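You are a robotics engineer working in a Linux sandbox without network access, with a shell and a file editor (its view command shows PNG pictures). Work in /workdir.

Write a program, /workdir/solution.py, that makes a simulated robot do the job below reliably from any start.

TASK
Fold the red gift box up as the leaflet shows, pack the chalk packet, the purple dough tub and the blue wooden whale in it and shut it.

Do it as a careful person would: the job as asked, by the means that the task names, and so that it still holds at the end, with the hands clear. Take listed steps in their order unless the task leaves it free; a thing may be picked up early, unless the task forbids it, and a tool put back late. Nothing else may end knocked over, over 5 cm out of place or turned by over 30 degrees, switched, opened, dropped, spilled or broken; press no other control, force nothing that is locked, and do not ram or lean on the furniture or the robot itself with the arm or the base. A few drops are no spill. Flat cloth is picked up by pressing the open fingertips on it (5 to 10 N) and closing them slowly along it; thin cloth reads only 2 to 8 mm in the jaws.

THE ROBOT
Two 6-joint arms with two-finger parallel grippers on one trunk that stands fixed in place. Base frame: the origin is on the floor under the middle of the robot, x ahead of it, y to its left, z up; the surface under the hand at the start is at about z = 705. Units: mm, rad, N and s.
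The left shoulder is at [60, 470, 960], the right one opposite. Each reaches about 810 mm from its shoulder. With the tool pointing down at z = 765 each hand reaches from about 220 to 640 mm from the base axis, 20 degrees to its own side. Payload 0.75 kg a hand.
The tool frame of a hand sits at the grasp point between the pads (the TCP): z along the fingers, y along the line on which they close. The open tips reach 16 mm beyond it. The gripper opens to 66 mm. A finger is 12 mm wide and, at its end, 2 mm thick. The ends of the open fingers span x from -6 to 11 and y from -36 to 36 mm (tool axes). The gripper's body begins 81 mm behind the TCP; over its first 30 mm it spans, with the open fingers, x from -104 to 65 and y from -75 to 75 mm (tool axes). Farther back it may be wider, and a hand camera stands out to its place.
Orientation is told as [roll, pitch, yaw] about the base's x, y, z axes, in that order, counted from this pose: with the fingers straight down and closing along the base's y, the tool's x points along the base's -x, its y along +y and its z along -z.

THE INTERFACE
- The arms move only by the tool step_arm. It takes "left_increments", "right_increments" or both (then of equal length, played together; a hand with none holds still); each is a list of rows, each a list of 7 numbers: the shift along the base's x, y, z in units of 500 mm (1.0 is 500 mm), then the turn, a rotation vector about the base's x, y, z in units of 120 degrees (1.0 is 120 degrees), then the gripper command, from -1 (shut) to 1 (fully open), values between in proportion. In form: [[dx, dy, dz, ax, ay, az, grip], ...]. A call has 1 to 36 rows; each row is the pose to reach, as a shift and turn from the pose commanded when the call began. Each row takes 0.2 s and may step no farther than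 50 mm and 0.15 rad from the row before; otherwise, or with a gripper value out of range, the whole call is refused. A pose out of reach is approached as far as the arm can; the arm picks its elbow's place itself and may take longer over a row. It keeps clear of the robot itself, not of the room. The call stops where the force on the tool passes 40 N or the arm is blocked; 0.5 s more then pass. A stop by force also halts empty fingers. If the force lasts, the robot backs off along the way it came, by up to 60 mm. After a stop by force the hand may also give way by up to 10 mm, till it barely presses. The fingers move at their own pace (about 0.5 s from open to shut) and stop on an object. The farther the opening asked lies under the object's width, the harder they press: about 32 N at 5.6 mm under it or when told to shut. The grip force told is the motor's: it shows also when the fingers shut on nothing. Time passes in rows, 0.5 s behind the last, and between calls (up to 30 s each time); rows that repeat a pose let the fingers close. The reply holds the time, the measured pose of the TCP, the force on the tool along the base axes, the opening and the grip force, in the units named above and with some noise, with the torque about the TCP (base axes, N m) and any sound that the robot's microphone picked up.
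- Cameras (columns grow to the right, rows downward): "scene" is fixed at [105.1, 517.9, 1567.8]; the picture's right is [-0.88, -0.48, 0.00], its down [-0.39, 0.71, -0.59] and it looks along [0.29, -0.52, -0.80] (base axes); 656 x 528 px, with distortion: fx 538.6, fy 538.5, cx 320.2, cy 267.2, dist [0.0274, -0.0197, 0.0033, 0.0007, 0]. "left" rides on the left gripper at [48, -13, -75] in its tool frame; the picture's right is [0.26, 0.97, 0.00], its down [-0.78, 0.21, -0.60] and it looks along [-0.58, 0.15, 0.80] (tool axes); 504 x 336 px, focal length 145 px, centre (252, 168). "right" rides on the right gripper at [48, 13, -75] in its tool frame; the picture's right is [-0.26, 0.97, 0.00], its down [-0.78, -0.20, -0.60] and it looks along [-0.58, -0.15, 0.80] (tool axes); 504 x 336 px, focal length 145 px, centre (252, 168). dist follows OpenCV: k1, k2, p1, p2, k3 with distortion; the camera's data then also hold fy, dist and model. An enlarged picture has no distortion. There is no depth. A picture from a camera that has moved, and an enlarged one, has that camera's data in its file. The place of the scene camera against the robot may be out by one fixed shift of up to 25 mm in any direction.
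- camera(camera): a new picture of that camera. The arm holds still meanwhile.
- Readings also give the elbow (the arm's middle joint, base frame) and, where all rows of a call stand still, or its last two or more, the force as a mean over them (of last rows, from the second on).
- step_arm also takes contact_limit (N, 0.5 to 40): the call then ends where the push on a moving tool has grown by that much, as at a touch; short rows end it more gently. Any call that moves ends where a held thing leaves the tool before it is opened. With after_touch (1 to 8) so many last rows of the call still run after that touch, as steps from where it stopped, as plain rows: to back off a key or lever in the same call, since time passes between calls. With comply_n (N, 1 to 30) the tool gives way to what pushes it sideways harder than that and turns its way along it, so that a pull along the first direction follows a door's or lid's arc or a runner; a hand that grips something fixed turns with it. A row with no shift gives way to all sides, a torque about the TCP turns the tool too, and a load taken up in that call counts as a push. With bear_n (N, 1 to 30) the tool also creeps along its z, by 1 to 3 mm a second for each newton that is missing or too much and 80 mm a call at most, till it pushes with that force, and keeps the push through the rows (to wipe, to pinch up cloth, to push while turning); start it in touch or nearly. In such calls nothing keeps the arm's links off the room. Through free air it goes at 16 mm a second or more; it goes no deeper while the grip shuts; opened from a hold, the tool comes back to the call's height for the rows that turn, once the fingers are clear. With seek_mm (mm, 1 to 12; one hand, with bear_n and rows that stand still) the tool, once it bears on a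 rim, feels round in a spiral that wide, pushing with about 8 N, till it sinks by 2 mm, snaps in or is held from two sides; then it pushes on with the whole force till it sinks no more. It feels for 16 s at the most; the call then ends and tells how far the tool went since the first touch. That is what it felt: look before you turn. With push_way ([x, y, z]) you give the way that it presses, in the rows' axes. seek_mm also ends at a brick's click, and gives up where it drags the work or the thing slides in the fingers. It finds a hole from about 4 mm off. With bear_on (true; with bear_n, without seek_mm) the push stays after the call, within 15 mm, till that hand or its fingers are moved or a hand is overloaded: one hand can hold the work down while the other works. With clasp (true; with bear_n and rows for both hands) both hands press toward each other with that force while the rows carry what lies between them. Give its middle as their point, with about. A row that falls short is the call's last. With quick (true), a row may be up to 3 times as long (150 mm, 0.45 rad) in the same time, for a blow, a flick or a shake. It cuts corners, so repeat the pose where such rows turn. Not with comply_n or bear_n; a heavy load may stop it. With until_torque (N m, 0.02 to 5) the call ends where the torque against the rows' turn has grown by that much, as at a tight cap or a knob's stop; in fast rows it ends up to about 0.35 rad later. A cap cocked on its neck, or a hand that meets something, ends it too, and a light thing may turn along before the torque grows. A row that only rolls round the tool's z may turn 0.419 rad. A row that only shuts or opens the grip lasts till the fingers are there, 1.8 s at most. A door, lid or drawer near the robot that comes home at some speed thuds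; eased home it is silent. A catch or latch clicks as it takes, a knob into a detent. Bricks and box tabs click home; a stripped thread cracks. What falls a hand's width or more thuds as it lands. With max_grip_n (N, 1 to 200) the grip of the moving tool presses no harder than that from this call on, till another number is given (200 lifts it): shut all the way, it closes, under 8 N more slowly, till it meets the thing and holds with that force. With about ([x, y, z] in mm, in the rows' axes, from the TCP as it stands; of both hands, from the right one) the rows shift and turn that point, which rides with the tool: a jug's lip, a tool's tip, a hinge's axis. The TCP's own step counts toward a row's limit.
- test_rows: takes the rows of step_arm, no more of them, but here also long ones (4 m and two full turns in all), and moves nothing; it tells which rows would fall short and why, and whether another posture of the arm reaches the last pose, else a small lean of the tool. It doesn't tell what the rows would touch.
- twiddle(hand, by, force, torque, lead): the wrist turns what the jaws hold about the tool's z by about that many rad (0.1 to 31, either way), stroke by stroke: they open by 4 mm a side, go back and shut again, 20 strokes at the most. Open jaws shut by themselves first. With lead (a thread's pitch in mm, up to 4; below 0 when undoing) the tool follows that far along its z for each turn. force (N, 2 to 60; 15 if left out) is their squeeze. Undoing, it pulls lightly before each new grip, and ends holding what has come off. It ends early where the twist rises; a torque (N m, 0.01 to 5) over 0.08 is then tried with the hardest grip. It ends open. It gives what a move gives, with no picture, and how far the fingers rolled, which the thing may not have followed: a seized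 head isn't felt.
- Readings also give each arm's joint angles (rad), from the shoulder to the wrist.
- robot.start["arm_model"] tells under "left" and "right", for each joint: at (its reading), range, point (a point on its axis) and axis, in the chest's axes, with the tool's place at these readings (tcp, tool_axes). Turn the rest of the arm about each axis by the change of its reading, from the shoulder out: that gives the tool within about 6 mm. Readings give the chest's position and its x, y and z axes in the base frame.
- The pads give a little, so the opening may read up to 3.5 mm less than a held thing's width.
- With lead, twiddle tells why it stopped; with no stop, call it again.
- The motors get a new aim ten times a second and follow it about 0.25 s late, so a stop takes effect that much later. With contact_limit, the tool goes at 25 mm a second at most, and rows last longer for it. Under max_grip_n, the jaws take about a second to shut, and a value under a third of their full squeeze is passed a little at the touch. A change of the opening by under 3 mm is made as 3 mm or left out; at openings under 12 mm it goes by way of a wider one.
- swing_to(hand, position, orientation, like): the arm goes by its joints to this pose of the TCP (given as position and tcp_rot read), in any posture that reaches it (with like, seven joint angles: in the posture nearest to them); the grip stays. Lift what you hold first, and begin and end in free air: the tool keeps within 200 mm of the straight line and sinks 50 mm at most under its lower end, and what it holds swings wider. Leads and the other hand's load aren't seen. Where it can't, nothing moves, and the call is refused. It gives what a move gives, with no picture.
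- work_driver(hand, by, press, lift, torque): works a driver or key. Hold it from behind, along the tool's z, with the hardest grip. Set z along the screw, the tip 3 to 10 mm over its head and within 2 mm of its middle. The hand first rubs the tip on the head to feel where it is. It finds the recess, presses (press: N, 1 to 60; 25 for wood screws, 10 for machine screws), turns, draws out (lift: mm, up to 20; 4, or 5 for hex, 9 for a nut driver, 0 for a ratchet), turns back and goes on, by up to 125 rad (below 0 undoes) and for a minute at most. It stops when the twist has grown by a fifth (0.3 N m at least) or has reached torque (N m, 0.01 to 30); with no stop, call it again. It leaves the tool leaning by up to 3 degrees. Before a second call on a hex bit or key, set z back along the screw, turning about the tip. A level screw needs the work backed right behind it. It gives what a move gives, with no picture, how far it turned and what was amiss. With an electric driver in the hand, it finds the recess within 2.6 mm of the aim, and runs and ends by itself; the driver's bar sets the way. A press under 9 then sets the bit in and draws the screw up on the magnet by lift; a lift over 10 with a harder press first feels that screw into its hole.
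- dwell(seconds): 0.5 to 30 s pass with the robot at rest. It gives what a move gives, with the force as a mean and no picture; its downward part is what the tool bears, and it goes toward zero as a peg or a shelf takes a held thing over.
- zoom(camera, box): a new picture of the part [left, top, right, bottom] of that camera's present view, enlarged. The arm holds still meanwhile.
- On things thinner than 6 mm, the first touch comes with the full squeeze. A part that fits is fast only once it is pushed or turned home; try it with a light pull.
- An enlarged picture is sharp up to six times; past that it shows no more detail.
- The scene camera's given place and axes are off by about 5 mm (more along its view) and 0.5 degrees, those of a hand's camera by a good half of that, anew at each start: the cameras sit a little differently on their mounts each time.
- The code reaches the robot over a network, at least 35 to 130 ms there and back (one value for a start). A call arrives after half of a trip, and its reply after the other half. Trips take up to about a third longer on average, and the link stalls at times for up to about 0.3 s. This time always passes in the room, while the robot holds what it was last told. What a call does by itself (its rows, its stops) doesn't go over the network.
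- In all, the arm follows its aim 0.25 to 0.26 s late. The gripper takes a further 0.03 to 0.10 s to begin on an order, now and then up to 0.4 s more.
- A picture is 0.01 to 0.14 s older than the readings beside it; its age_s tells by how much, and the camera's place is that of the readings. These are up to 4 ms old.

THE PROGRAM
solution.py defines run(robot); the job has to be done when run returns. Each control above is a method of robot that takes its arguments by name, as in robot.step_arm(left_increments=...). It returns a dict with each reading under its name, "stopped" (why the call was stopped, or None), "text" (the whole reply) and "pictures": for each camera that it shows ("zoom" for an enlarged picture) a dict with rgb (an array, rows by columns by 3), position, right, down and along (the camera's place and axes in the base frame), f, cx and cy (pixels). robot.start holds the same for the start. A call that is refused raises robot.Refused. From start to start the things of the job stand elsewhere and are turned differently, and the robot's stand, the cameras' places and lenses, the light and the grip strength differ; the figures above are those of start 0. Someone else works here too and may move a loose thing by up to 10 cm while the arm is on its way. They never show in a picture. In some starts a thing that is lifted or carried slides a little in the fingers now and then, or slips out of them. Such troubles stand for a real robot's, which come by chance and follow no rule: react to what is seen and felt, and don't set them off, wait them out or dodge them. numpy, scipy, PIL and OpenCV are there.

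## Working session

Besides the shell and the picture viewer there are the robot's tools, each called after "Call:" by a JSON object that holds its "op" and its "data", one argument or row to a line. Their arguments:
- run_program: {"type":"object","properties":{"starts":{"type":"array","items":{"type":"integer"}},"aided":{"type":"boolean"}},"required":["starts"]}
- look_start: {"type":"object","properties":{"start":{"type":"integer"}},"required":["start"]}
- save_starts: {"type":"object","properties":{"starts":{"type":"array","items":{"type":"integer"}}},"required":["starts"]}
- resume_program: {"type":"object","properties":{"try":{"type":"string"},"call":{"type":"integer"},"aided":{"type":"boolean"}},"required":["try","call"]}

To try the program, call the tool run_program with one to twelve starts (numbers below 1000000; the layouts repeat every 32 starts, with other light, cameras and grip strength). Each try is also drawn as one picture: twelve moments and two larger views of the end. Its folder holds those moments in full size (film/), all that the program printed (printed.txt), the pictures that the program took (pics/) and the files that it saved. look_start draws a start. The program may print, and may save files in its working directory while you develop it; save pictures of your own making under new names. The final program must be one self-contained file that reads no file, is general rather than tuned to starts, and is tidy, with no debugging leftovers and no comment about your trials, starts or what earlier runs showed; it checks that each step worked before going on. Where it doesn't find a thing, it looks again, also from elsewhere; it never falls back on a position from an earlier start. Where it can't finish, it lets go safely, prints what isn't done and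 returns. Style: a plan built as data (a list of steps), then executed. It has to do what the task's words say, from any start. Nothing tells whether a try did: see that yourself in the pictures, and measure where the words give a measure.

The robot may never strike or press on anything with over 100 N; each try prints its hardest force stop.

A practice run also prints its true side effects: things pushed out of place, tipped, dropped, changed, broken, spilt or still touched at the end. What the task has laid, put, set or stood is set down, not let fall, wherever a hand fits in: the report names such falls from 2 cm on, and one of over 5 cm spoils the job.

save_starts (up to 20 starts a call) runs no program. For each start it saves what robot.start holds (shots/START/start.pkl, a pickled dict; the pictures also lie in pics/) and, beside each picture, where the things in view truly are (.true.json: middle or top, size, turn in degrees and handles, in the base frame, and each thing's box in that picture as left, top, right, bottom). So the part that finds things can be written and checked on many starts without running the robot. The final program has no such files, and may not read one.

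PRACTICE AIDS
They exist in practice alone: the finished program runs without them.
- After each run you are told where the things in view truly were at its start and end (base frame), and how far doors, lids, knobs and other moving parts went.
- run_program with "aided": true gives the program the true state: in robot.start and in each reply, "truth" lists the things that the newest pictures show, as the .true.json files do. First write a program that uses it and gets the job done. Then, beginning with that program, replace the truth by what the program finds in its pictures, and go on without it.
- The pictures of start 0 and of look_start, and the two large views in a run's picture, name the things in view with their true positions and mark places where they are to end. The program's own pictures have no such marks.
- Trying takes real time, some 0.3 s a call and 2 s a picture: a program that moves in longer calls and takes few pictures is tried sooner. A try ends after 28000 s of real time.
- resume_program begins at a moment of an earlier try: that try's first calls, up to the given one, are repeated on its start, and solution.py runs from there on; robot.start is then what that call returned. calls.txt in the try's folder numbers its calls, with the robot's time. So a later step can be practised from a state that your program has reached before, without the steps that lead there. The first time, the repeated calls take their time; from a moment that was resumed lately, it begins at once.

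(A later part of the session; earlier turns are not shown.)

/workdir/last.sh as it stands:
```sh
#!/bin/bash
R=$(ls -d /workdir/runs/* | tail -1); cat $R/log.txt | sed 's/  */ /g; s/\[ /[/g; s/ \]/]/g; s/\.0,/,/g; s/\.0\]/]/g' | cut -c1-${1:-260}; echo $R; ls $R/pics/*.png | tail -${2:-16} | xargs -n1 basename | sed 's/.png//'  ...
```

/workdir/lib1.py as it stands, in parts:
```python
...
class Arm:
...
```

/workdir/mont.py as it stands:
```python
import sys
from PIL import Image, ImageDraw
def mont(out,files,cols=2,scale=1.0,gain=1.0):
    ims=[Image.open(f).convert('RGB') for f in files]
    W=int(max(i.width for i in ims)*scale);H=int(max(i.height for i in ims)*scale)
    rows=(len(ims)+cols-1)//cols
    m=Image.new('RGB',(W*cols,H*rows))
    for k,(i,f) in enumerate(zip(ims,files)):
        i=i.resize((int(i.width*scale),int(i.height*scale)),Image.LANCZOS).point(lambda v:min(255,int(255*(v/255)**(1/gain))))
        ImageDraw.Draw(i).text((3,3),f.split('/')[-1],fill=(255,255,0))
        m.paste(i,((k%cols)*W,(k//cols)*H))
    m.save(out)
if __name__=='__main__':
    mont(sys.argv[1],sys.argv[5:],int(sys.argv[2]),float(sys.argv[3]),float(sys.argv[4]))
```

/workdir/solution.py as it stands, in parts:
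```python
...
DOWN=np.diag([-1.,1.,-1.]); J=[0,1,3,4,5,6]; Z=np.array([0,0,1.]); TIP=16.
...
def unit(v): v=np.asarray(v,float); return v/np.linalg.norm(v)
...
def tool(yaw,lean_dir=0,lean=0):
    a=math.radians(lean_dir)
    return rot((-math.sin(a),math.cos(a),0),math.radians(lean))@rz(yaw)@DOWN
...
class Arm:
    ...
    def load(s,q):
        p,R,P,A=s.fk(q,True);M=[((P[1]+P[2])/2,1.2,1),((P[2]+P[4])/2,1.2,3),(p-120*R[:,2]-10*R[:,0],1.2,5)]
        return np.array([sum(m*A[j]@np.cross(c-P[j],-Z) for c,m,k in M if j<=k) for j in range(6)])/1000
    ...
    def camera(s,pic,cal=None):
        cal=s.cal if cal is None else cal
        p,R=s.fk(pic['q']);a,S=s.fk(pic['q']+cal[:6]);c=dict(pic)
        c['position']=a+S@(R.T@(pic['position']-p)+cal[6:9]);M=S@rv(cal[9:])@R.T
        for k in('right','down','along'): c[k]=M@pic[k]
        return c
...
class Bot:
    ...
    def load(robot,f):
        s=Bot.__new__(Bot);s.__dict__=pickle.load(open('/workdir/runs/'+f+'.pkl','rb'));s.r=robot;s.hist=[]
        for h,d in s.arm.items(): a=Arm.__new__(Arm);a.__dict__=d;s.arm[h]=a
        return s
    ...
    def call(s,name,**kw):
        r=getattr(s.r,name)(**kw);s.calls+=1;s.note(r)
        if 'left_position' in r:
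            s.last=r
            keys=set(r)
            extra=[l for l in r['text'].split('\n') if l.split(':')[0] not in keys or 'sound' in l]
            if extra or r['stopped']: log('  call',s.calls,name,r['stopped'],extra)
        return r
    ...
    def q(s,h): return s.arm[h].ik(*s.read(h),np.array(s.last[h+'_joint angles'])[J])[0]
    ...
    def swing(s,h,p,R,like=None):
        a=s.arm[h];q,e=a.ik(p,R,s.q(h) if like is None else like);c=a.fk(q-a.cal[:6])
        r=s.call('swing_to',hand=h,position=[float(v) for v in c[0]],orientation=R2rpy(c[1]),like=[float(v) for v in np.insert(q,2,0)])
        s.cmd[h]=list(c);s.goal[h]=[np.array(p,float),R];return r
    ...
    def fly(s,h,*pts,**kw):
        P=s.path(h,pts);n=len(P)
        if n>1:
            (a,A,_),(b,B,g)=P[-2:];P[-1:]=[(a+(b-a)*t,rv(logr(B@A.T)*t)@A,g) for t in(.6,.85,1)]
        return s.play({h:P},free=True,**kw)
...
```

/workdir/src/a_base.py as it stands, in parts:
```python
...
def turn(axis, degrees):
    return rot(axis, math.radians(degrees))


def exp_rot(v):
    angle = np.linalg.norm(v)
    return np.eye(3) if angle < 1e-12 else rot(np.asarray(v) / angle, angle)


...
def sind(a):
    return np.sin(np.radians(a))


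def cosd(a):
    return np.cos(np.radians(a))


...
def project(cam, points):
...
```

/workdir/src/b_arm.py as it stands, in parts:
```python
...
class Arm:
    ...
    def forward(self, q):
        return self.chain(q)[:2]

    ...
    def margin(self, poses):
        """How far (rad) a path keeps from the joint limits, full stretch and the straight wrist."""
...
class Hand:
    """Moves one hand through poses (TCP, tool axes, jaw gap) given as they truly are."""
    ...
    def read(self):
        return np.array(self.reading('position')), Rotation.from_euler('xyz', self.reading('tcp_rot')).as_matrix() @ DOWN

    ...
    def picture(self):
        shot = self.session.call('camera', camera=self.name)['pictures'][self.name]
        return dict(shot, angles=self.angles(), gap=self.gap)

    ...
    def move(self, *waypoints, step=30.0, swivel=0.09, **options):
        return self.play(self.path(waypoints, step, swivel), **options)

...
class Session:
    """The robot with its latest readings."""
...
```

```bash
cd /workdir && cat > src/c_box.py <<'E'
# ---------------------------------------------------------------- the box

CARD = 3.0      # thickness


def box_panels():
    """name: (parent, a point of its crease, direction away from the crease, outline), on the flat blank.

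    The origin is the middle of the floor and y points toward the lid."""
    def both(half):
        return half + [(-x, y) for x, y in half[::-1]]

    panels = {
        'floor': (None, (0, 0), (1, 0), both([(91.5, -76.6), (91.5, 76.6)])),
        'front wall': ('floor', (0, -76.6), (0, -1), both([(93.5, -127.7), (93.5, -76.6)])),
        'wall top': ('front wall', (0, -127.7), (0, -1), both([(89, -134.5), (89, -127.7)])),
        'inner wall': ('wall top', (0, -134.5), (0, -1),
                       both([(33, -185), (35, -188), (65, -188), (67, -185), (86, -185), (89, -134.5)])),
        'back wall': ('floor', (0, 76.6), (0, 1), both([(93.5, 76.6), (93.5, 127.6)])),
        'lid': ('back wall', (0, 127.6), (0, 1), both([(87.2, 127.6), (87.2, 270.7)])),
        'lid flap': ('lid', (0, 270.7), (0, 1), both([(82, 270.7), (70.5, 314)])),
    }
    for side, s in (('right', 1), ('left', -1)):
        def placed(outline, t=1):
            return [(s * x, t * y) for x, y in outline][::s * t]

        panels[f'{side} side'] = ('floor', (91.5 * s, 0), (s, 0),
                                  placed([(91.5, -73.2), (143, -73.2), (143, 73.2), (91.5, 73.2)]))
        for end, t in (('front', -1), ('back', 1)):
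            panels[f'{side} {end} ear'] = (f'{side} side', (118 * s, 73.2 * t), (0, t),
                                           placed([(95, 73.2), (141, 73.2), (141, 113.5), (131, 133), (95, 133)], t))
        panels[f'{side} lid wing'] = ('lid', (87.2 * s, 212), (s, 0),
                                      placed([(87.2, 135), (100, 142), (112, 153), (130, 182), (130, 248), (87.2, 264)]))
    return {name: (parent, np.array([*at, CARD / 2]), np.array([*out, 0.0]), np.array(outline, float))
            for name, (parent, at, out, outline) in panels.items()}


PANELS = box_panels()


def panel_length(name):
    _, at, out, outline = PANELS[name]
    return np.sort((outline - at[:2]) @ out[:2])[-1 - 4 * (name == 'inner wall')]


class Box:
    """Where the box stands and how far each crease is bent (degrees)."""

    def __init__(self, origin, axes, bends=None):
        self.origin, self.axes = np.array(origin, float), axes
        self.bends = dict.fromkeys(PANELS, 0.0) | (bends or {})

    def frames(self):
        """For each panel, the turn and shift that take it from the flat blank to the room."""
        frames = {None: (self.axes, self.origin)}
        for name, (parent, at, out, _) in PANELS.items():
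            r, t = frames[parent]
            bend = turn((out[1], -out[0], 0), self.bends[name])
            frames[name] = (r @ bend, t + r @ (at - bend @ at))
        return frames

    def at(self, x, y, z=0.0):
        return self.origin + self.axes @ (x, y, z)

    def section(self, name, flip=1, along=0.0):
        """The plane across a crease whose parent panel lies flat."""
        _, at, out, _ = PANELS[name]
        return Section(self.at(*at[:2]) + along * self.axes @ np.cross(Z, out), self.axes @ out, self.axes[:, 2], flip)


class Section:
    """A plane across a crease: e points outward from the crease, h up from the table.

    The jaws close in this plane; roll lifts the outer finger above the inner one."""

    def __init__(self, origin, out, up, flip):
        self.origin, self.out, self.up, self.flip = origin, out, up, flip

    def point(self, e, h):
        return self.origin + e * self.out + h * self.up

    def pose(self, e, h, roll, gap, finger=-1):
        """The pose with the tip of the inner finger (-1), the outer one (1) or their middle (0) at (e, h)."""
        across = self.out * cosd(roll) + self.up * sind(roll)
        z = self.out * sind(roll) - self.up * cosd(roll)
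        y = across * self.flip
        return self.point(e, h) - finger * across * gap / 2 - TIP * z, np.stack([np.cross(y, z), y, z], 1), gap

    def local(self, p):
        return np.array([(p - self.origin) @ self.out, (p - self.origin) @ self.up])


E
cat > dev.py <<'E'
# ---- development harness
import pickle, os, sys
np.set_printoptions(precision=1,suppress=True,linewidth=200)
_LOG=[]
def log(*a):
    if not _LOG: _LOG.append(open('log.txt','w'))
    print(*a,file=_LOG[0],flush=True)
class _P(pickle.Pickler):
    def persistent_id(s,o):
        if isinstance(o,type) and o.__module__==Session.__module__: return o.__name__
        if o is DEV.get('robot',0): return 'ROBOT'
class _U(pickle.Unpickler):
    def persistent_load(s,n): return DEV['robot'] if n=='ROBOT' else globals()[n]
DEV={'truth':{},'fresh':set(),'calls':0,'npic':0}
def _note(r):
    if r.get('truth'): DEV['fresh']=set()
    for t in r.get('truth',[]) or []:
        k=t['name'].replace('red gift box','').strip() or 'box';DEV['truth'][k]=t;DEV['fresh'].add(k)
def _call(s,name,**kw):
    r=getattr(s.robot,name)(**kw);DEV['calls']+=1;_note(r)
    if 'left_position' in r:
        s.last={k:v for k,v in r.items() if k not in('pictures','truth')}
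        extra=[l for l in r['text'].split('\n') if l.split(':')[0] not in r or 'sound' in l]
        st=r['stopped'] and r['stopped'].replace('the force on the tool ','').split('(the read')[0].split('; the commanded')[0]
        if extra or (st and 'as much as' not in st): log('  call',DEV['calls'],name,st,extra)
    return r
Session.call=_call
def mark(job,tag=''):
    os.makedirs('st',exist_ok=True)
    _P(open('st/%d.pkl'%DEV['calls'],'wb')).dump((job,{k:v for k,v in DEV.items() if k!='robot'}));log('== mark',DEV['calls'],tag)
def restore(robot,f):
    DEV['robot']=robot;job,d=_U(open('/workdir/runs/'+f+'.pkl','rb')).load();DEV.update(d);_note(robot.start);return job
def begin(robot): DEV['robot']=robot;_note(robot.start)
def truebox():
    truth=DEV['truth'];b=truth['box'];c=np.array(b['centre'])
    M={'back wall':(0,76.6),'front wall':(0,-76.6),'right side':(91.5,0),'left side':(-91.5,0)}
    F={'lid':(0,127.6),'lid flap':(0,270.7),'right lid wing':(87,199.3),'left lid wing':(-87,199.3)}
    if all(abs(truth[k]['now'])<2 for k in('lid','back wall') if k in truth): M.update(F)
    A=[(0,0)];B=[c[:2]]
    for k,v in M.items():
        if k in DEV['fresh']: A+=[v];B+=[truth[k]['pivot'][:2]]
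    A=np.array(A)@[1,1j];B=np.array(B)@[1,1j]
    r=np.sum((B-B.mean())*np.conj(A-A.mean()))+5000*np.exp(1j*np.radians(b['yaw']));r/=abs(r);t=B.mean()-r*A.mean()
    return Box([t.real,t.imag,705],turn(Z,np.degrees(np.angle(r))),{k:truth[k]['now'] for k in PANELS if k in truth})
def short(k): return ''.join(w[0] for w in k.split())
def tstate():
    T=DEV['truth'];b=T['box']
    return ' '.join('%s=%.0f'%(short(k),t['now']) for k,t in sorted(T.items()) if k in PANELS and k in DEV['fresh'] and abs(t['now'])>0.9)+' @%d,%d,%d y%d t%d'%(*b['centre'],b['yaw'],b['tilt'])+('' if 'box' in DEV['fresh'] else ' STALE')
def keep(pic,extra=None):
    os.makedirs('looks',exist_ok=True)
    t=truebox() if 'box' in DEV['truth'] else None
    pickle.dump(dict(pic=pic,truth=t and t.__dict__,fresh=set(DEV['fresh']),raw=dict(DEV['truth']),extra=extra),open('looks/%03d.pkl'%DEV['calls'],'wb'))
E
cat > old_cal.py <<'E'
half=[(0,-185),(33,-185),(35,-188),(65,-188),(67,-185),(86,-185),(89,-134.5),(89,-129),(93.5,-129),(95,-133.5),(131,-133.5),(141,-114),(141,-74.5),(143,-74.5),(143,74.5),(141,74.5),(141,113),(131,132.5),(95,132.5),(91.5,129),(87.5,129),(87.5,135),(100,142),(112,153),(130,182),(130,248),(87.5,264),(87.5,271.5),(82,271.5),(70.5,314),(0,314)]
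OUT=np.array(half+[(-x,y) for x,y in half[::-1]][1:-1],float)
def samples(step=4):
    P=[];N=[]
    for a,b in zip(OUT,np.roll(OUT,-1,0)):
        L=np.linalg.norm(b-a)
        if L<20: continue
        t=(b-a)/L
        for s in np.arange(3,L-3,step): P.append(a+t*s);N.append([t[1],-t[0]])
    return np.array(P),np.array(N)
def edges(d,T,R,rng,th=3):
    proj=project
    P,N=samples();im=d['rgb'].astype('f4');D=im[...,0]-1.25*im[...,1];G=im[...,1]
    W=np.c_[P,np.full(len(P),float(th))]@R.T+T;Nw=np.c_[N,0*N[:,0]]@R.T
    W[:,2]-=th*(np.sum((d['position']-W)*Nw,1)>0)
    Tw=np.cross([0,0,1],Nw)
    p=proj(d,W);t=proj(d,W+Tw)-p;n=np.c_[t[:,1],-t[:,0]];n/=np.linalg.norm(n,axis=1)[:,None]+1e-9
    n*=np.sign(np.sum(n*(proj(d,W+Nw)-p),1))[:,None]
    s=np.arange(-rng-2,rng+2.01,.25);q=p[:,None]+n[:,None]*s[None,:,None]-0.5
    f=lambda I:map_coordinates(I,[q[...,1],q[...,0]],order=1,cval=np.nan)
    v=f(D);g=f(G)
    sc=np.nan_to_num((v[:,:-16]-v[:,16:])*(v[:,16:]<0.3*v[:,:-16])*(g[:,16:]>1.3*g[:,:-16])*(v[:,:-16]>g[:,:-16]*0.5))
    gr=np.nan_to_num(v[:,6:-10]-v[:,10:-6])*(sc>15)
    k=gr.argmax(1);i=np.arange(len(k));ok=(gr[i,k]>5)&((W-d['position'])@d['along']>20)
    w=np.arange(17);seg=v[i[:,None],k[:,None]+w];off=s[k]+0.25*(np.sum((seg-seg[:,-1:])/(seg[:,:1]-seg[:,-1:]+1e-6),1)-0.5)
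    ok&=np.isfinite(off)
    return W[ok],(p+n*off[:,None])[ok],n[ok]
SD=np.r_[np.radians([1.5,1,1,2,2,2]),3,3,3,np.radians([.3,.3,.3])]
def calibrate(arm,pics,T,R):
    x=np.r_[arm.offsets,arm.mount]/SD;cam=lambda p,x:arm.camera(p,(x*SD)[:6],(x*SD)[6:])
    for rng in (24,16,10,6,4,3,3):
        E=[edges(cam(p,x),T,R,rng) for p in pics]
        f=lambda x:np.concatenate([np.sum((project(cam(p,x),W)-e)*n,1) for p,(W,e,n) in zip(pics,E)]+[x*0.5])
        r=least_squares(f,x,loss='cauchy',f_scale=max(1,rng/8),max_nfev=8);x=r.x
    arm.offsets,arm.mount=(x*SD)[:6],(x*SD)[6:]
    log('cal',np.degrees(arm.offsets),arm.mount[:3],np.degrees(arm.mount[3:]),[len(e[0]) for e in E],np.median(np.abs(r.fun)).round(2))
E
cat > e8.py <<'E'
class Job:
    def __init__(s,robot):
        s.session=Session(robot);s.left=Hand(s.session,'left');s.right=Hand(s.session,'right')
        s.scene={k:v for k,v in robot.start['pictures']['scene'].items() if k!='rgb'}
    def zoom(s,P,size=110):
        u,v=project(s.scene,P);return s.session.call('zoom',camera='scene',box=[int(b) for b in(max(0,u-size*.62),max(0,v-size/2),min(656,u+size*.62),min(528,v+size/2))])['pictures']['zoom']
def run(robot):
    begin(robot);j=Job(robot);h=j.left
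    j.right.swing(np.array([330,-350,1000.]),DOWN)
    c=DEV['truth']['box']['centre'];h.swing(np.array([c[0],c[1],900.]),DOWN)
    h.picture();j.session.call('camera',camera='scene');box=truebox();pics=[]
    for dx,dy,z,yaw,ld,l in [(0,0,190,0,0,0),(-30,40,130,60,90,20),(40,40,140,100,0,10),(30,-40,120,20,180,20),(0,-20,130,-50,100,30),(-40,40,150,-90,-60,10),(-30,0,110,-20,0,10),(-60,0,50,90,0,40),(60,-30,50,-90,0,0),(0,-40,50,0,-90,30),(0,50,60,0,90,20)]:
        h.fly((box.origin+[dx,dy,z],tool(yaw,ld,l)));pics.append(h.picture());keep(pics[-1])
    calibrate(h.arm,pics,box.origin,box.axes);h.goal=(*h.pose(),OPEN);j.box=box
    mark(j,'cal')
    P=np.array([450,500,950.]);v=unit(j.scene['position']-P);zt=unit(np.cross(v,np.cross(-Z,v)))
    y=np.cross(zt,v);R=np.stack([v,y,zt],1)
    for S in (R,R@turn(Z,90),R@turn(Z,-90),R@turn(Z,180)): log(h.arm.margin([(P,S)]))
    R=max((R,R@turn(Z,180)),key=lambda S:h.arm.margin([(P,S)]))
    h.swing(P,R);j.zoom(P-40*zt,110)
    h.move((None,None,0),(None,));j.zoom(P-40*zt,110);keep(h.picture())
    S=max((R@turn(Z,90),R@turn(Z,-90)),key=lambda S:h.arm.margin([(P,S)]))
    h.swing(P,S);j.zoom(P-40*zt,110);j.zoom(P-100*zt,220)
E
cat > mk.sh <<'E'
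#!/bin/bash
cd /workdir; cat src/[a-x]_*.py dev.py "$@" > solution.py; python3 -m py_compile solution.py
E
chmod +x mk.sh; ./mk.sh old_cal.py e8.py
```

```text
(no output)
```

Call:
{"op": "run_program", "data": {
  "starts": [21],
  "aided": true
}}

```text
start 21: the program ran to its end; ended at 57 s after 35 calls; force stops 0; side effects: none; picture: runs/014_start21/film.png
truly, at the start (base frame, mm): red gift box middle [464.0, 389.0, 706.0], turned 176.0 degrees; chalk packet middle [569.0, -102.0, 720.0], turned -81.0 degrees; red gift box inside top [464.0, 388.0, 708.0], turned 176.0 degrees; purple dough tub middle [484.0, -118.0, 725.0], turned -86.0 degrees; blue wooden whale middle [400.0, -109.0, 720.0], turned -94.0 degrees; tray of presents middle [483.0, -108.0, 712.0], turned -86.0 degrees; red gift box lid middle [451.0, 191.0, 706.0], turned to 0.0 degrees (shut 90.0, open 0.0); red gift box right lid wing middle [344.0, 195.0, 706.0], turned to 0.0 degrees (shut 90.0, open 0.0); red gift box back wall middle [457.0, 287.0, 706.0], turned to -0.0 degrees (shut 90.0, open 0.0); red gift box lid flap middle [444.0, 98.0, 706.0], turned to 0.0 degrees (shut 90.0, open 0.0); red gift box right back ear middle [341.0, 296.0, 706.0], turned to 0.0 degrees (shut 90.0, open 0.0); red gift box left lid wing middle [557.0, 180.0, 706.0], turned to 0.0 degrees (shut 90.0, open 0.0); red gift box left back ear middle [574.0, 280.0, 706.0], turned to 0.0 degrees (shut 90.0, open 0.0); red gift box right side middle [348.0, 397.0, 706.0], turned to 0.0 degrees (shut 90.0, open 0.0); middle birch drawer middle [481.0, -178.0, 591.0], slid to 0.0 (shut 0.0, open 304.0); blue cylinder block middle [708.0, -93.0, 724.0], turned -73.0 degrees
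truly, at the end (base frame, mm): red gift box middle [464.0, 389.0, 706.0], turned 176.0 degrees; chalk packet middle [569.0, -102.0, 720.0], turned -81.0 degrees; red gift box inside top [464.0, 388.0, 708.0], turned 176.0 degrees; purple dough tub middle [484.0, -118.0, 725.0], turned -86.0 degrees; blue wooden whale middle [400.0, -109.0, 720.0], turned -94.0 degrees; red gift box front wall middle [471.0, 491.0, 706.0], turned to -0.0 degrees (shut 90.0, open 0.0); red gift box wall top middle [473.0, 520.0, 706.0], turned to -0.0 degrees (shut 90.0, open 0.0); red gift box inner wall middle [475.0, 549.0, 706.0], turned to -0.0 degrees (shut 90.0, open 0.0); red gift box right front ear middle [355.0, 500.0, 706.0], turned to -0.0 degrees (shut 90.0, open 0.0); red gift box right side middle [348.0, 397.0, 706.0], turned to 0.0 degrees (shut 90.0, open 0.0); red gift box left front ear middle [588.0, 484.0, 706.0], turned to -0.0 degrees (shut 90.0, open 0.0); red gift box left side middle [581.0, 381.0, 706.0], turned to 0.0 degrees (shut 90.0, open 0.0); red gift box back wall middle [457.0, 287.0, 706.0], turned to -0.0 degrees (shut 90.0, open 0.0); red gift box right back ear middle [341.0, 296.0, 706.0], turned to 0.0 degrees (shut 90.0, open 0.0); red gift box left back ear middle [574.0, 280.0, 706.0], turned to 0.0 degrees (shut 90.0, open 0.0); gift box leaflet middle [783.0, 381.0, 838.0], turned -79.0 degrees
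truly, parts that move: red gift box lid turns from 90 (shut) to 0 (open) degrees: 0 at the start, 0 to 0 on the way, 0 at the end; red gift box right lid wing turns from 90 (shut) to 0 (open) degrees: 0 at the start, 0 to 0 on the way, 0 at the end; red gift box back wall turns from 90 (shut) to 0 (open) degrees: -0 at the start, -0 to -0 on the way, -0 at the end; red gift box lid flap turns from 90 (shut) to 0 (open) degrees: 0 at the start, 0 to 0 on the way, 0 at the end; red gift box right back ear turns from 90 (shut) to 0 (open) degrees: 0 at the start, 0 to 0 on the way, 0 at the end; red gift box left lid wing turns from 90 (shut) to 0 (open) degrees: 0 at the start, 0 to 0 on the way, 0 at the end; red gift box left back ear turns from 90 (shut) to 0 (open) degrees: 0 at the start, 0 to 0 on the way, 0 at the end; red gift box right side turns from 90 (shut) to 0 (open) degrees: 0 at the start, 0 to 0 on the way, 0 at the end
```

```bash
cd /workdir && ./last.sh 230 6; R=$(ls -d runs/* | tail -1); cat $R/printed.txt | tail; python3 mont.py v/a.png 2 0.9 1.6 $R/pics/*zoom.png
```

```text
cal [0.1 -1.2 2.5 -1.1 -4.8 2.3] [1.8 -4.2 -5.7] [-0.3 0.4 0.1] [160, 134, 127, 117, 179, 248, 185, 100, 119, 105, 116] 0.67
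== mark 27 cal
0.3279614693333006
0.3279614693333006
0.3279614693333006
0.3279614693333006
/workdir/runs/014_start21
033_left 036_zoom 038_zoom 039_left 041_zoom 042_zoom 
```

View /workdir/v/a.png

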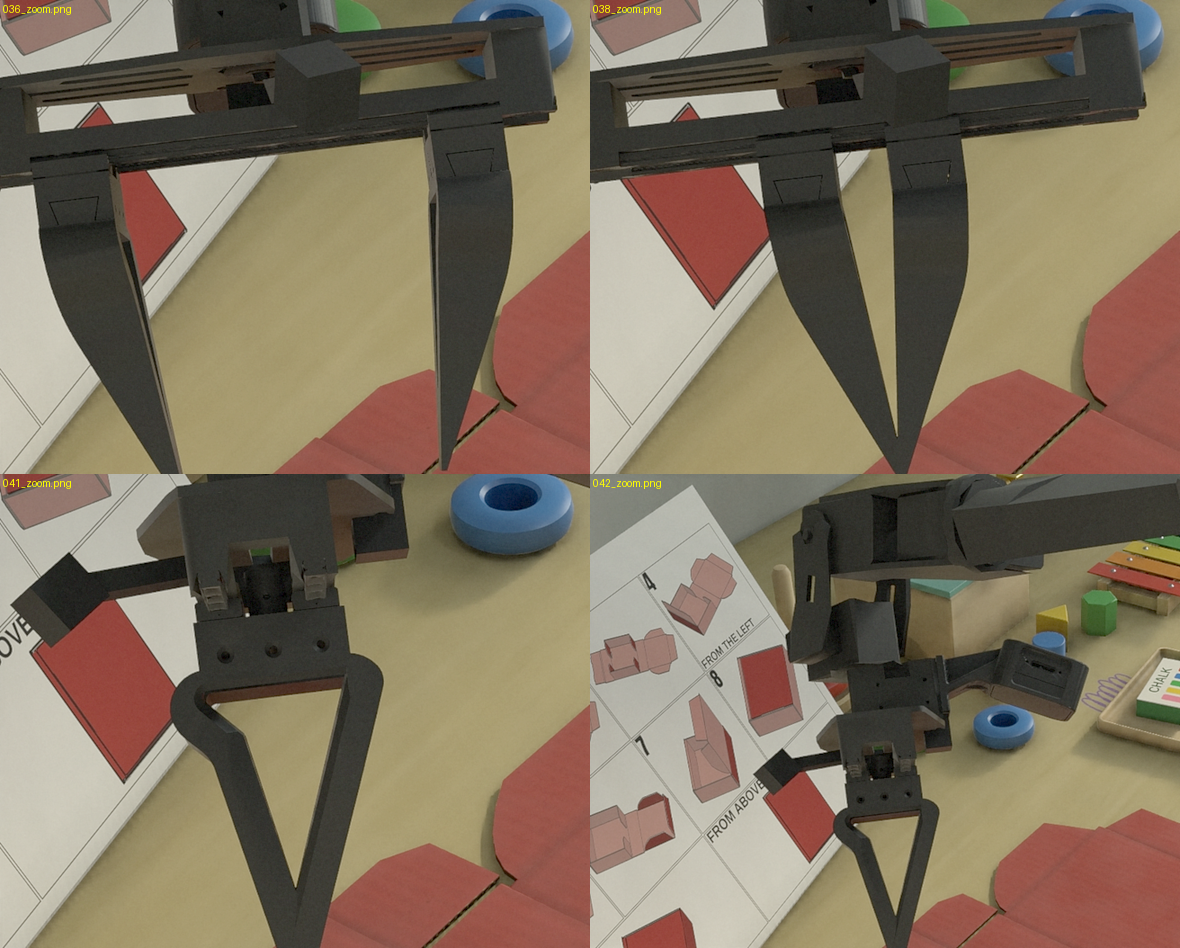

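```bash
cd /workdir && cat > off.py <<'E'
import pickle,glob,sys,time
for f in sorted(glob.glob('/workdir/src/[a-x]_*.py')): exec(open(f).read())
np.set_printoptions(precision=1,suppress=True,linewidth=200)
log=print
def ld(f): return pickle.load(open(f,'rb'))
def start(s): return ld(f'/workdir/shots/{s}/start.pkl')
def save(f,im): cv2.imwrite(f,np.ascontiguousarray(im[...,::-1]) if im.ndim==3 else im)
def gam(im,g=1.6): return (255*(im/255.)**(1/g)).astype('u1')
def grid(ims,cols):
    H=max(i.shape[0] for i in ims);W=max(i.shape[1] for i in ims);out=np.zeros((H*((len(ims)+cols-1)//cols),W*cols,3),'u1')
    for k,i in enumerate(ims): out[k//cols*H:k//cols*H+i.shape[0],k%cols*W:k%cols*W+i.shape[1]]=i
    return out
E
cat > t.py <<'E'
exec(open('off.py').read())
L=[ld(f) for f in sorted(glob.glob('runs/014_start21/looks/*.pkl'))]
ims=[]
for k in (4,11):
    p=L[k]['pic'];im=cv2.resize(gam(p['rgb'],1.8),None,fx=3,fy=3,interpolation=cv2.INTER_CUBIC)
    class R: start=start(21)
    a=Arm(R.start,'left');P,Rr=a.forward(p['angles'])
    for s in(-1,1):
        for x in(-6,6):
            u=project(p,P+Rr@[x,s*p['gap']/2,16])*3;cv2.circle(im,tuple(int(v) for v in u),2,(0,255,0),-1)
    ims.append(im[330:1008,200:1400] if k==4 else im[380:680,200:1400])
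save('v/a.png',np.vstack(ims))
E
python3 t.py
```

```text
(no output)
```

View /workdir/v/a.png

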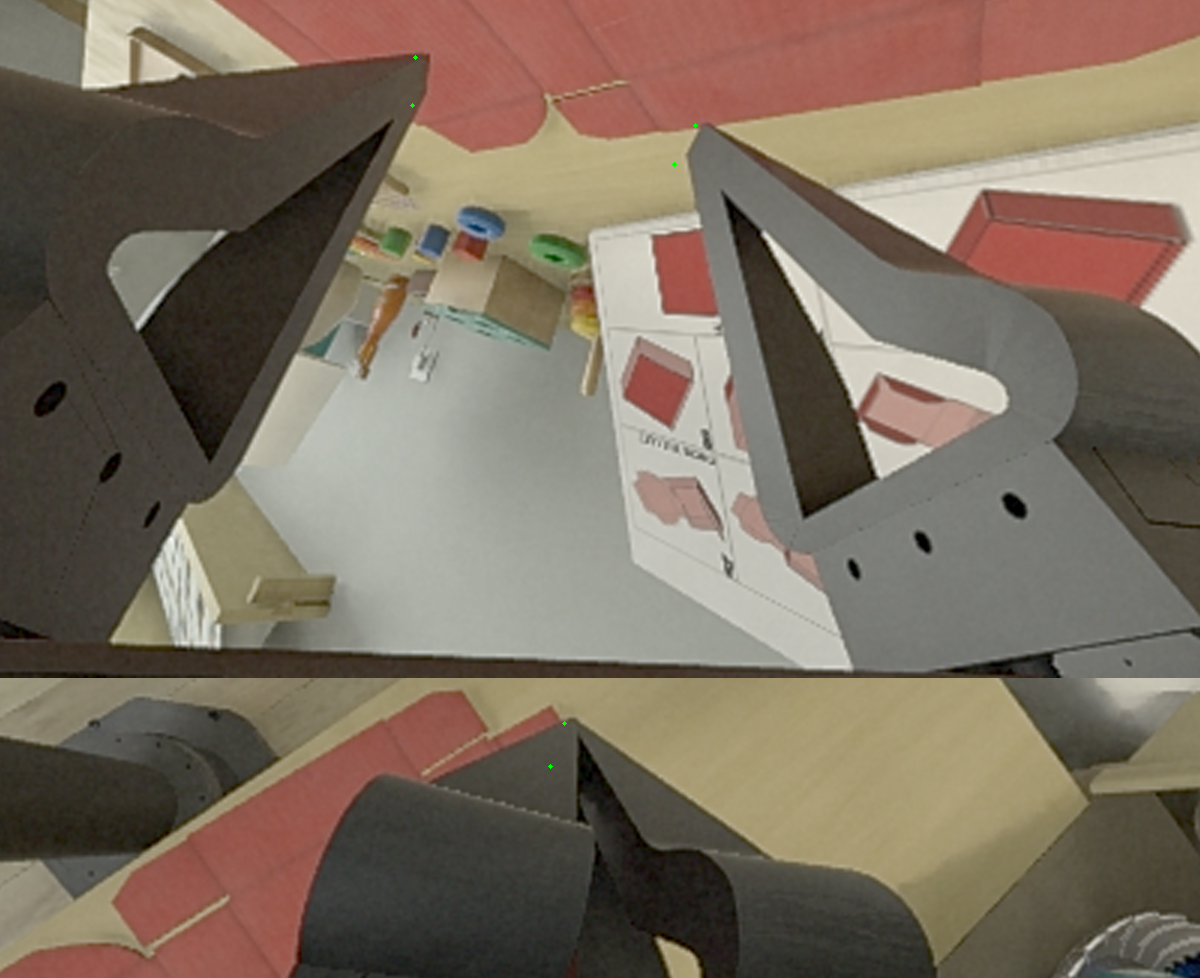

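```bash
cd /workdir && cat > fing.py <<'E'
exec(open('off.py').read())
from scipy.sparse import lil_matrix
V=[]
for s in range(32):
    st=start(s)
    for n in('left','right'):
        p=st['pictures'][n];P=np.array(st[n+'_position']);R=Rotation.from_euler('xyz',st[n+'_tcp_rot']).as_matrix()@DOWN
        c={k:R.T@np.array(p[k]) for k in('right','down','along')};c['position']=R.T@(np.array(p['position'])-P)
        c.update({k:p[k] for k in p if k in('f','cx','cy','dist','fy')});c['g']=np.log(p['rgb'].astype('f4').mean(2)+10);c['gap']=st[n+'_finger_gap'];c['rgb']=p['rgb'];V.append(c)
print(set((v['f'],v['cx'],v['cy']) for v in V),np.std([v['position'] for v in V[::2]],0),np.mean([v['position'] for v in V[::2]],0))
L0=np.array([[[-3.5,0,8],[-17,4.1,-37]],[[7.2,3,13],[15.2,15.5,-14]],[[0,0,16],[5,0,16]]],float);IN=np.array([[1,0,0],[0,-1,0],[0,0,-1.]]);NS=[14,14,5]
def pts(L,gap):
    P=[];T=[];I=[]
    for s in(-1,1):
        for (a,b),i,n in zip(L,IN,NS):
            t=np.linspace(0,1,n)[:,None];m=np.array([1,s,1]);P.append((a+(b-a)*t+[0,gap/2,0])*m);T.append(np.tile(unit(b-a)*m,(n,1)));I.append(np.tile(i*m,(n,1)))
    return map(np.vstack,(P,T,I))
def cam(c,m):
    r=exp_rot(m[3:]);return dict(c,position=c['position']+m[:3],**{k:r@c[k] for k in('right','down','along')})
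SD=np.r_[2.5,2.5,2.5,np.radians([.25]*3)]
def meas(c,L,m,rng):
    d=cam(c,m);P,T,I=pts(L,c['gap']);p=project(d,P);t=project(d,P+T)-p;n=np.c_[t[:,1],-t[:,0]];n/=np.linalg.norm(n,axis=1)[:,None]
    n*=-np.sign(np.sum(n*(project(d,P+I)-p),1))[:,None]
    s=np.arange(-rng-1,rng+1.01,.25);q=p[:,None]+n[:,None]*s[None,:,None]-.5
    v=map_coordinates(c['g'],[q[...,1],q[...,0]],order=1,mode='nearest');g=v[:,8:]-v[:,:-8];k=g.argmax(1);i=np.arange(len(k));ok=(g[i,k]>.15)&(k>0)&(k<g.shape[1]-1)
    e=np.exp(v);w=np.clip(k[:,None]+np.arange(-3,12),0,len(s)-1);seg=e[i[:,None],w];off=s[k]-.75+.25*(np.sum((seg[:,-1:]-seg)/(seg[:,-1:]-seg[:,:1]+1e-6),1)-.5)
    return p+n*np.clip(off,-rng,rng)[:,None],n,ok
L=L0.copy();M=np.zeros((64,6))
for it,rng in enumerate((10,8,6,4,3,2,2)):
    E=[meas(c,L,m*SD,rng) for c,m in zip(V,M)]
    def res(x):
        L=x[:18].reshape(3,2,3);M=x[18:].reshape(-1,6);out=[]
        for c,m,(e,n,ok) in zip(V,M,E):
            P,_,_=pts(L,c['gap']);r=np.sum((project(cam(c,m*SD),P)-e)*n,1)*ok;f=max(.3,rng/6);out+=[np.sign(r)*np.sqrt(np.log1p((r/f)**2))*f/.4,m]
        return np.concatenate(out+[(L-L0).ravel()/np.array([2,2,.1,3,3,.1,2,2,.1,3,3,.1,.1,.5,.3,.1,.5,.3])])
    N=2*sum(NS)+6;S=lil_matrix((64*N+18,18+384));S[:,:18]=1
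    for k in range(64): S[k*N:k*N+N,18+6*k:24+6*k]=1
    r=least_squares(res,np.r_[L.ravel(),M.ravel()],jac_sparsity=S,max_nfev=6);L=r.x[:18].reshape(3,2,3);M=r.x[18:].reshape(-1,6)
    rr=r.fun[:-18].reshape(64,N)[:,:-6]*.4;ok=np.array([e[2] for e in E]);print(rng,L.reshape(3,6).round(2).tolist(),np.median(np.abs(rr[ok])).round(2),ok.mean().round(2))
print('mean',(M*SD)[::2,:3].mean(0),(M*SD)[1::2,:3].mean(0),'sd',(M*SD)[:,:3].std(0),np.degrees((M*SD)[:,3:].std(0))*10)
for s in (0,1,7,14,21): print(s,(M*SD)[2*s,:3],np.degrees((M*SD)[2*s,3:]))
ims=[]
for k in (0,1,42,29):
    c=V[k];im=cv2.resize(gam(c['rgb']),None,fx=2,fy=2,interpolation=cv2.INTER_CUBIC)
    for u in project(cam(c,M[k]*SD),next(pts(L,c['gap'])))*2: cv2.circle(im,tuple(int(v) for v in u),1,(0,255,0),-1)
    ims.append(im[210:530,210:800])
save('v/a.png',grid(ims,2))
E
time python3 fing.py; grep -h "^cal" runs/0{05,06,07,10,12}*/log.txt
```

```text
{(144.6, 252.0, 168.0)} [0.6 0.7 0.2] [ 48.2 -12.9 -74.4]
10 [[-5.36, 1.39, 8.03, -20.98, 5.49, -36.93], [8.12, 5.37, 12.99, 13.78, 15.91, -14.06], [0.03, 0.1, 15.66, 5.03, 0.13, 16.11]] 0.15 0.98
8 [[-4.22, 0.87, 8.01, -19.54, 4.84, -37.0], [8.97, 3.52, 13.0, 14.68, 14.56, -14.01], [-0.01, -0.13, 15.71, 4.99, -0.03, 16.0]] 0.11 0.97
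6 [[-4.12, 0.72, 8.0, -19.73, 4.88, -37.0], [8.74, 3.54, 13.0, 14.46, 14.59, -14.0], [0.0, -0.01, 15.85, 5.0, 0.03, 15.95]] 0.1 0.97
4 [[-4.1, 0.7, 8.0, -19.77, 4.9, -37.0], [8.69, 3.71, 13.0, 14.44, 14.63, -14.0], [0.0, -0.0, 15.86, 5.0, 0.02, 15.94]] 0.09 0.97
3 [[-4.09, 0.7, 8.0, -19.82, 4.93, -37.0], [8.69, 3.79, 13.0, 14.41, 14.81, -14.0], [0.0, -0.01, 15.85, 5.0, 0.02, 15.94]] 0.09 0.97
2 [[-4.1, 0.69, 8.0, -19.85, 4.94, -37.0], [8.69, 3.84, 13.0, 14.39, 14.92, -14.0], [0.0, -0.03, 15.86, 5.0, -0.0, 15.95]] 0.09 0.97
2 [[-4.11, 0.69, 8.0, -19.86, 4.94, -37.0], [8.69, 3.84, 13.0, 14.39, 14.91, -14.0], [0.0, -0.04, 15.85, 5.0, -0.01, 15.96]] 0.09 0.97
mean [ 0.2 -0.6 -0.4] [-0.1 -0.8  0.7] sd [2.4 1.9 2.6] [1.6 1.1 1.8]
0 [-5.4 -0.1  1.4] [ 0.1 -0.2 -0.2]
1 [-0.  -1.9  2.2] [-0.1  0.1  0.2]
7 [ 1.2  0.5 -1.7] [0.  0.1 0.1]
14 [ 2.3 -0.6  0.5] [ 0.4 -0.  -0.3]
21 [ 1.6 -2.5 -2.3] [0.1 0.1 0.2]
cal left [-0.4 -0.4  0.3  1.   0.2  0.8] [ 1.2 -0.4 -1.9] [ 0.1  0.1 -0. ] [175, 137, 134, 122, 153, 237, 175] 0.18
cal left [-0.4  0.5 -0.5 -0.1  1.   2. ] [ 2.5 -0.3 -1. ] [0.4 0.1 0. ] [156, 152, 131, 130, 174, 258, 222] 0.18
cal left [-0.2 -0.3  0.1  0.5  0.  -0.8] [ 0.4 -3.6  1.8] [-0.3 -0.   0. ] [161, 139, 132, 128, 173, 252, 205] 0.21
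cal left [-0.3 -0.3  0.1  0.5  0.  -0.9] [ 0.4 -3.6  1.6] [-0.3 -0.   0. ] [162, 137, 136, 128, 173, 255, 211] 0.21
cal left [ 0.1 -2.2  3.1  0.9 -4.8 -2. ] [ 1.9 -2.7 -1.8] [0.  0.2 0.1] [160, 135, 137, 118, 177, 249, 184] 0.27
real	0m14.393s
user	0m14.271s
sys	0m0.231s
```

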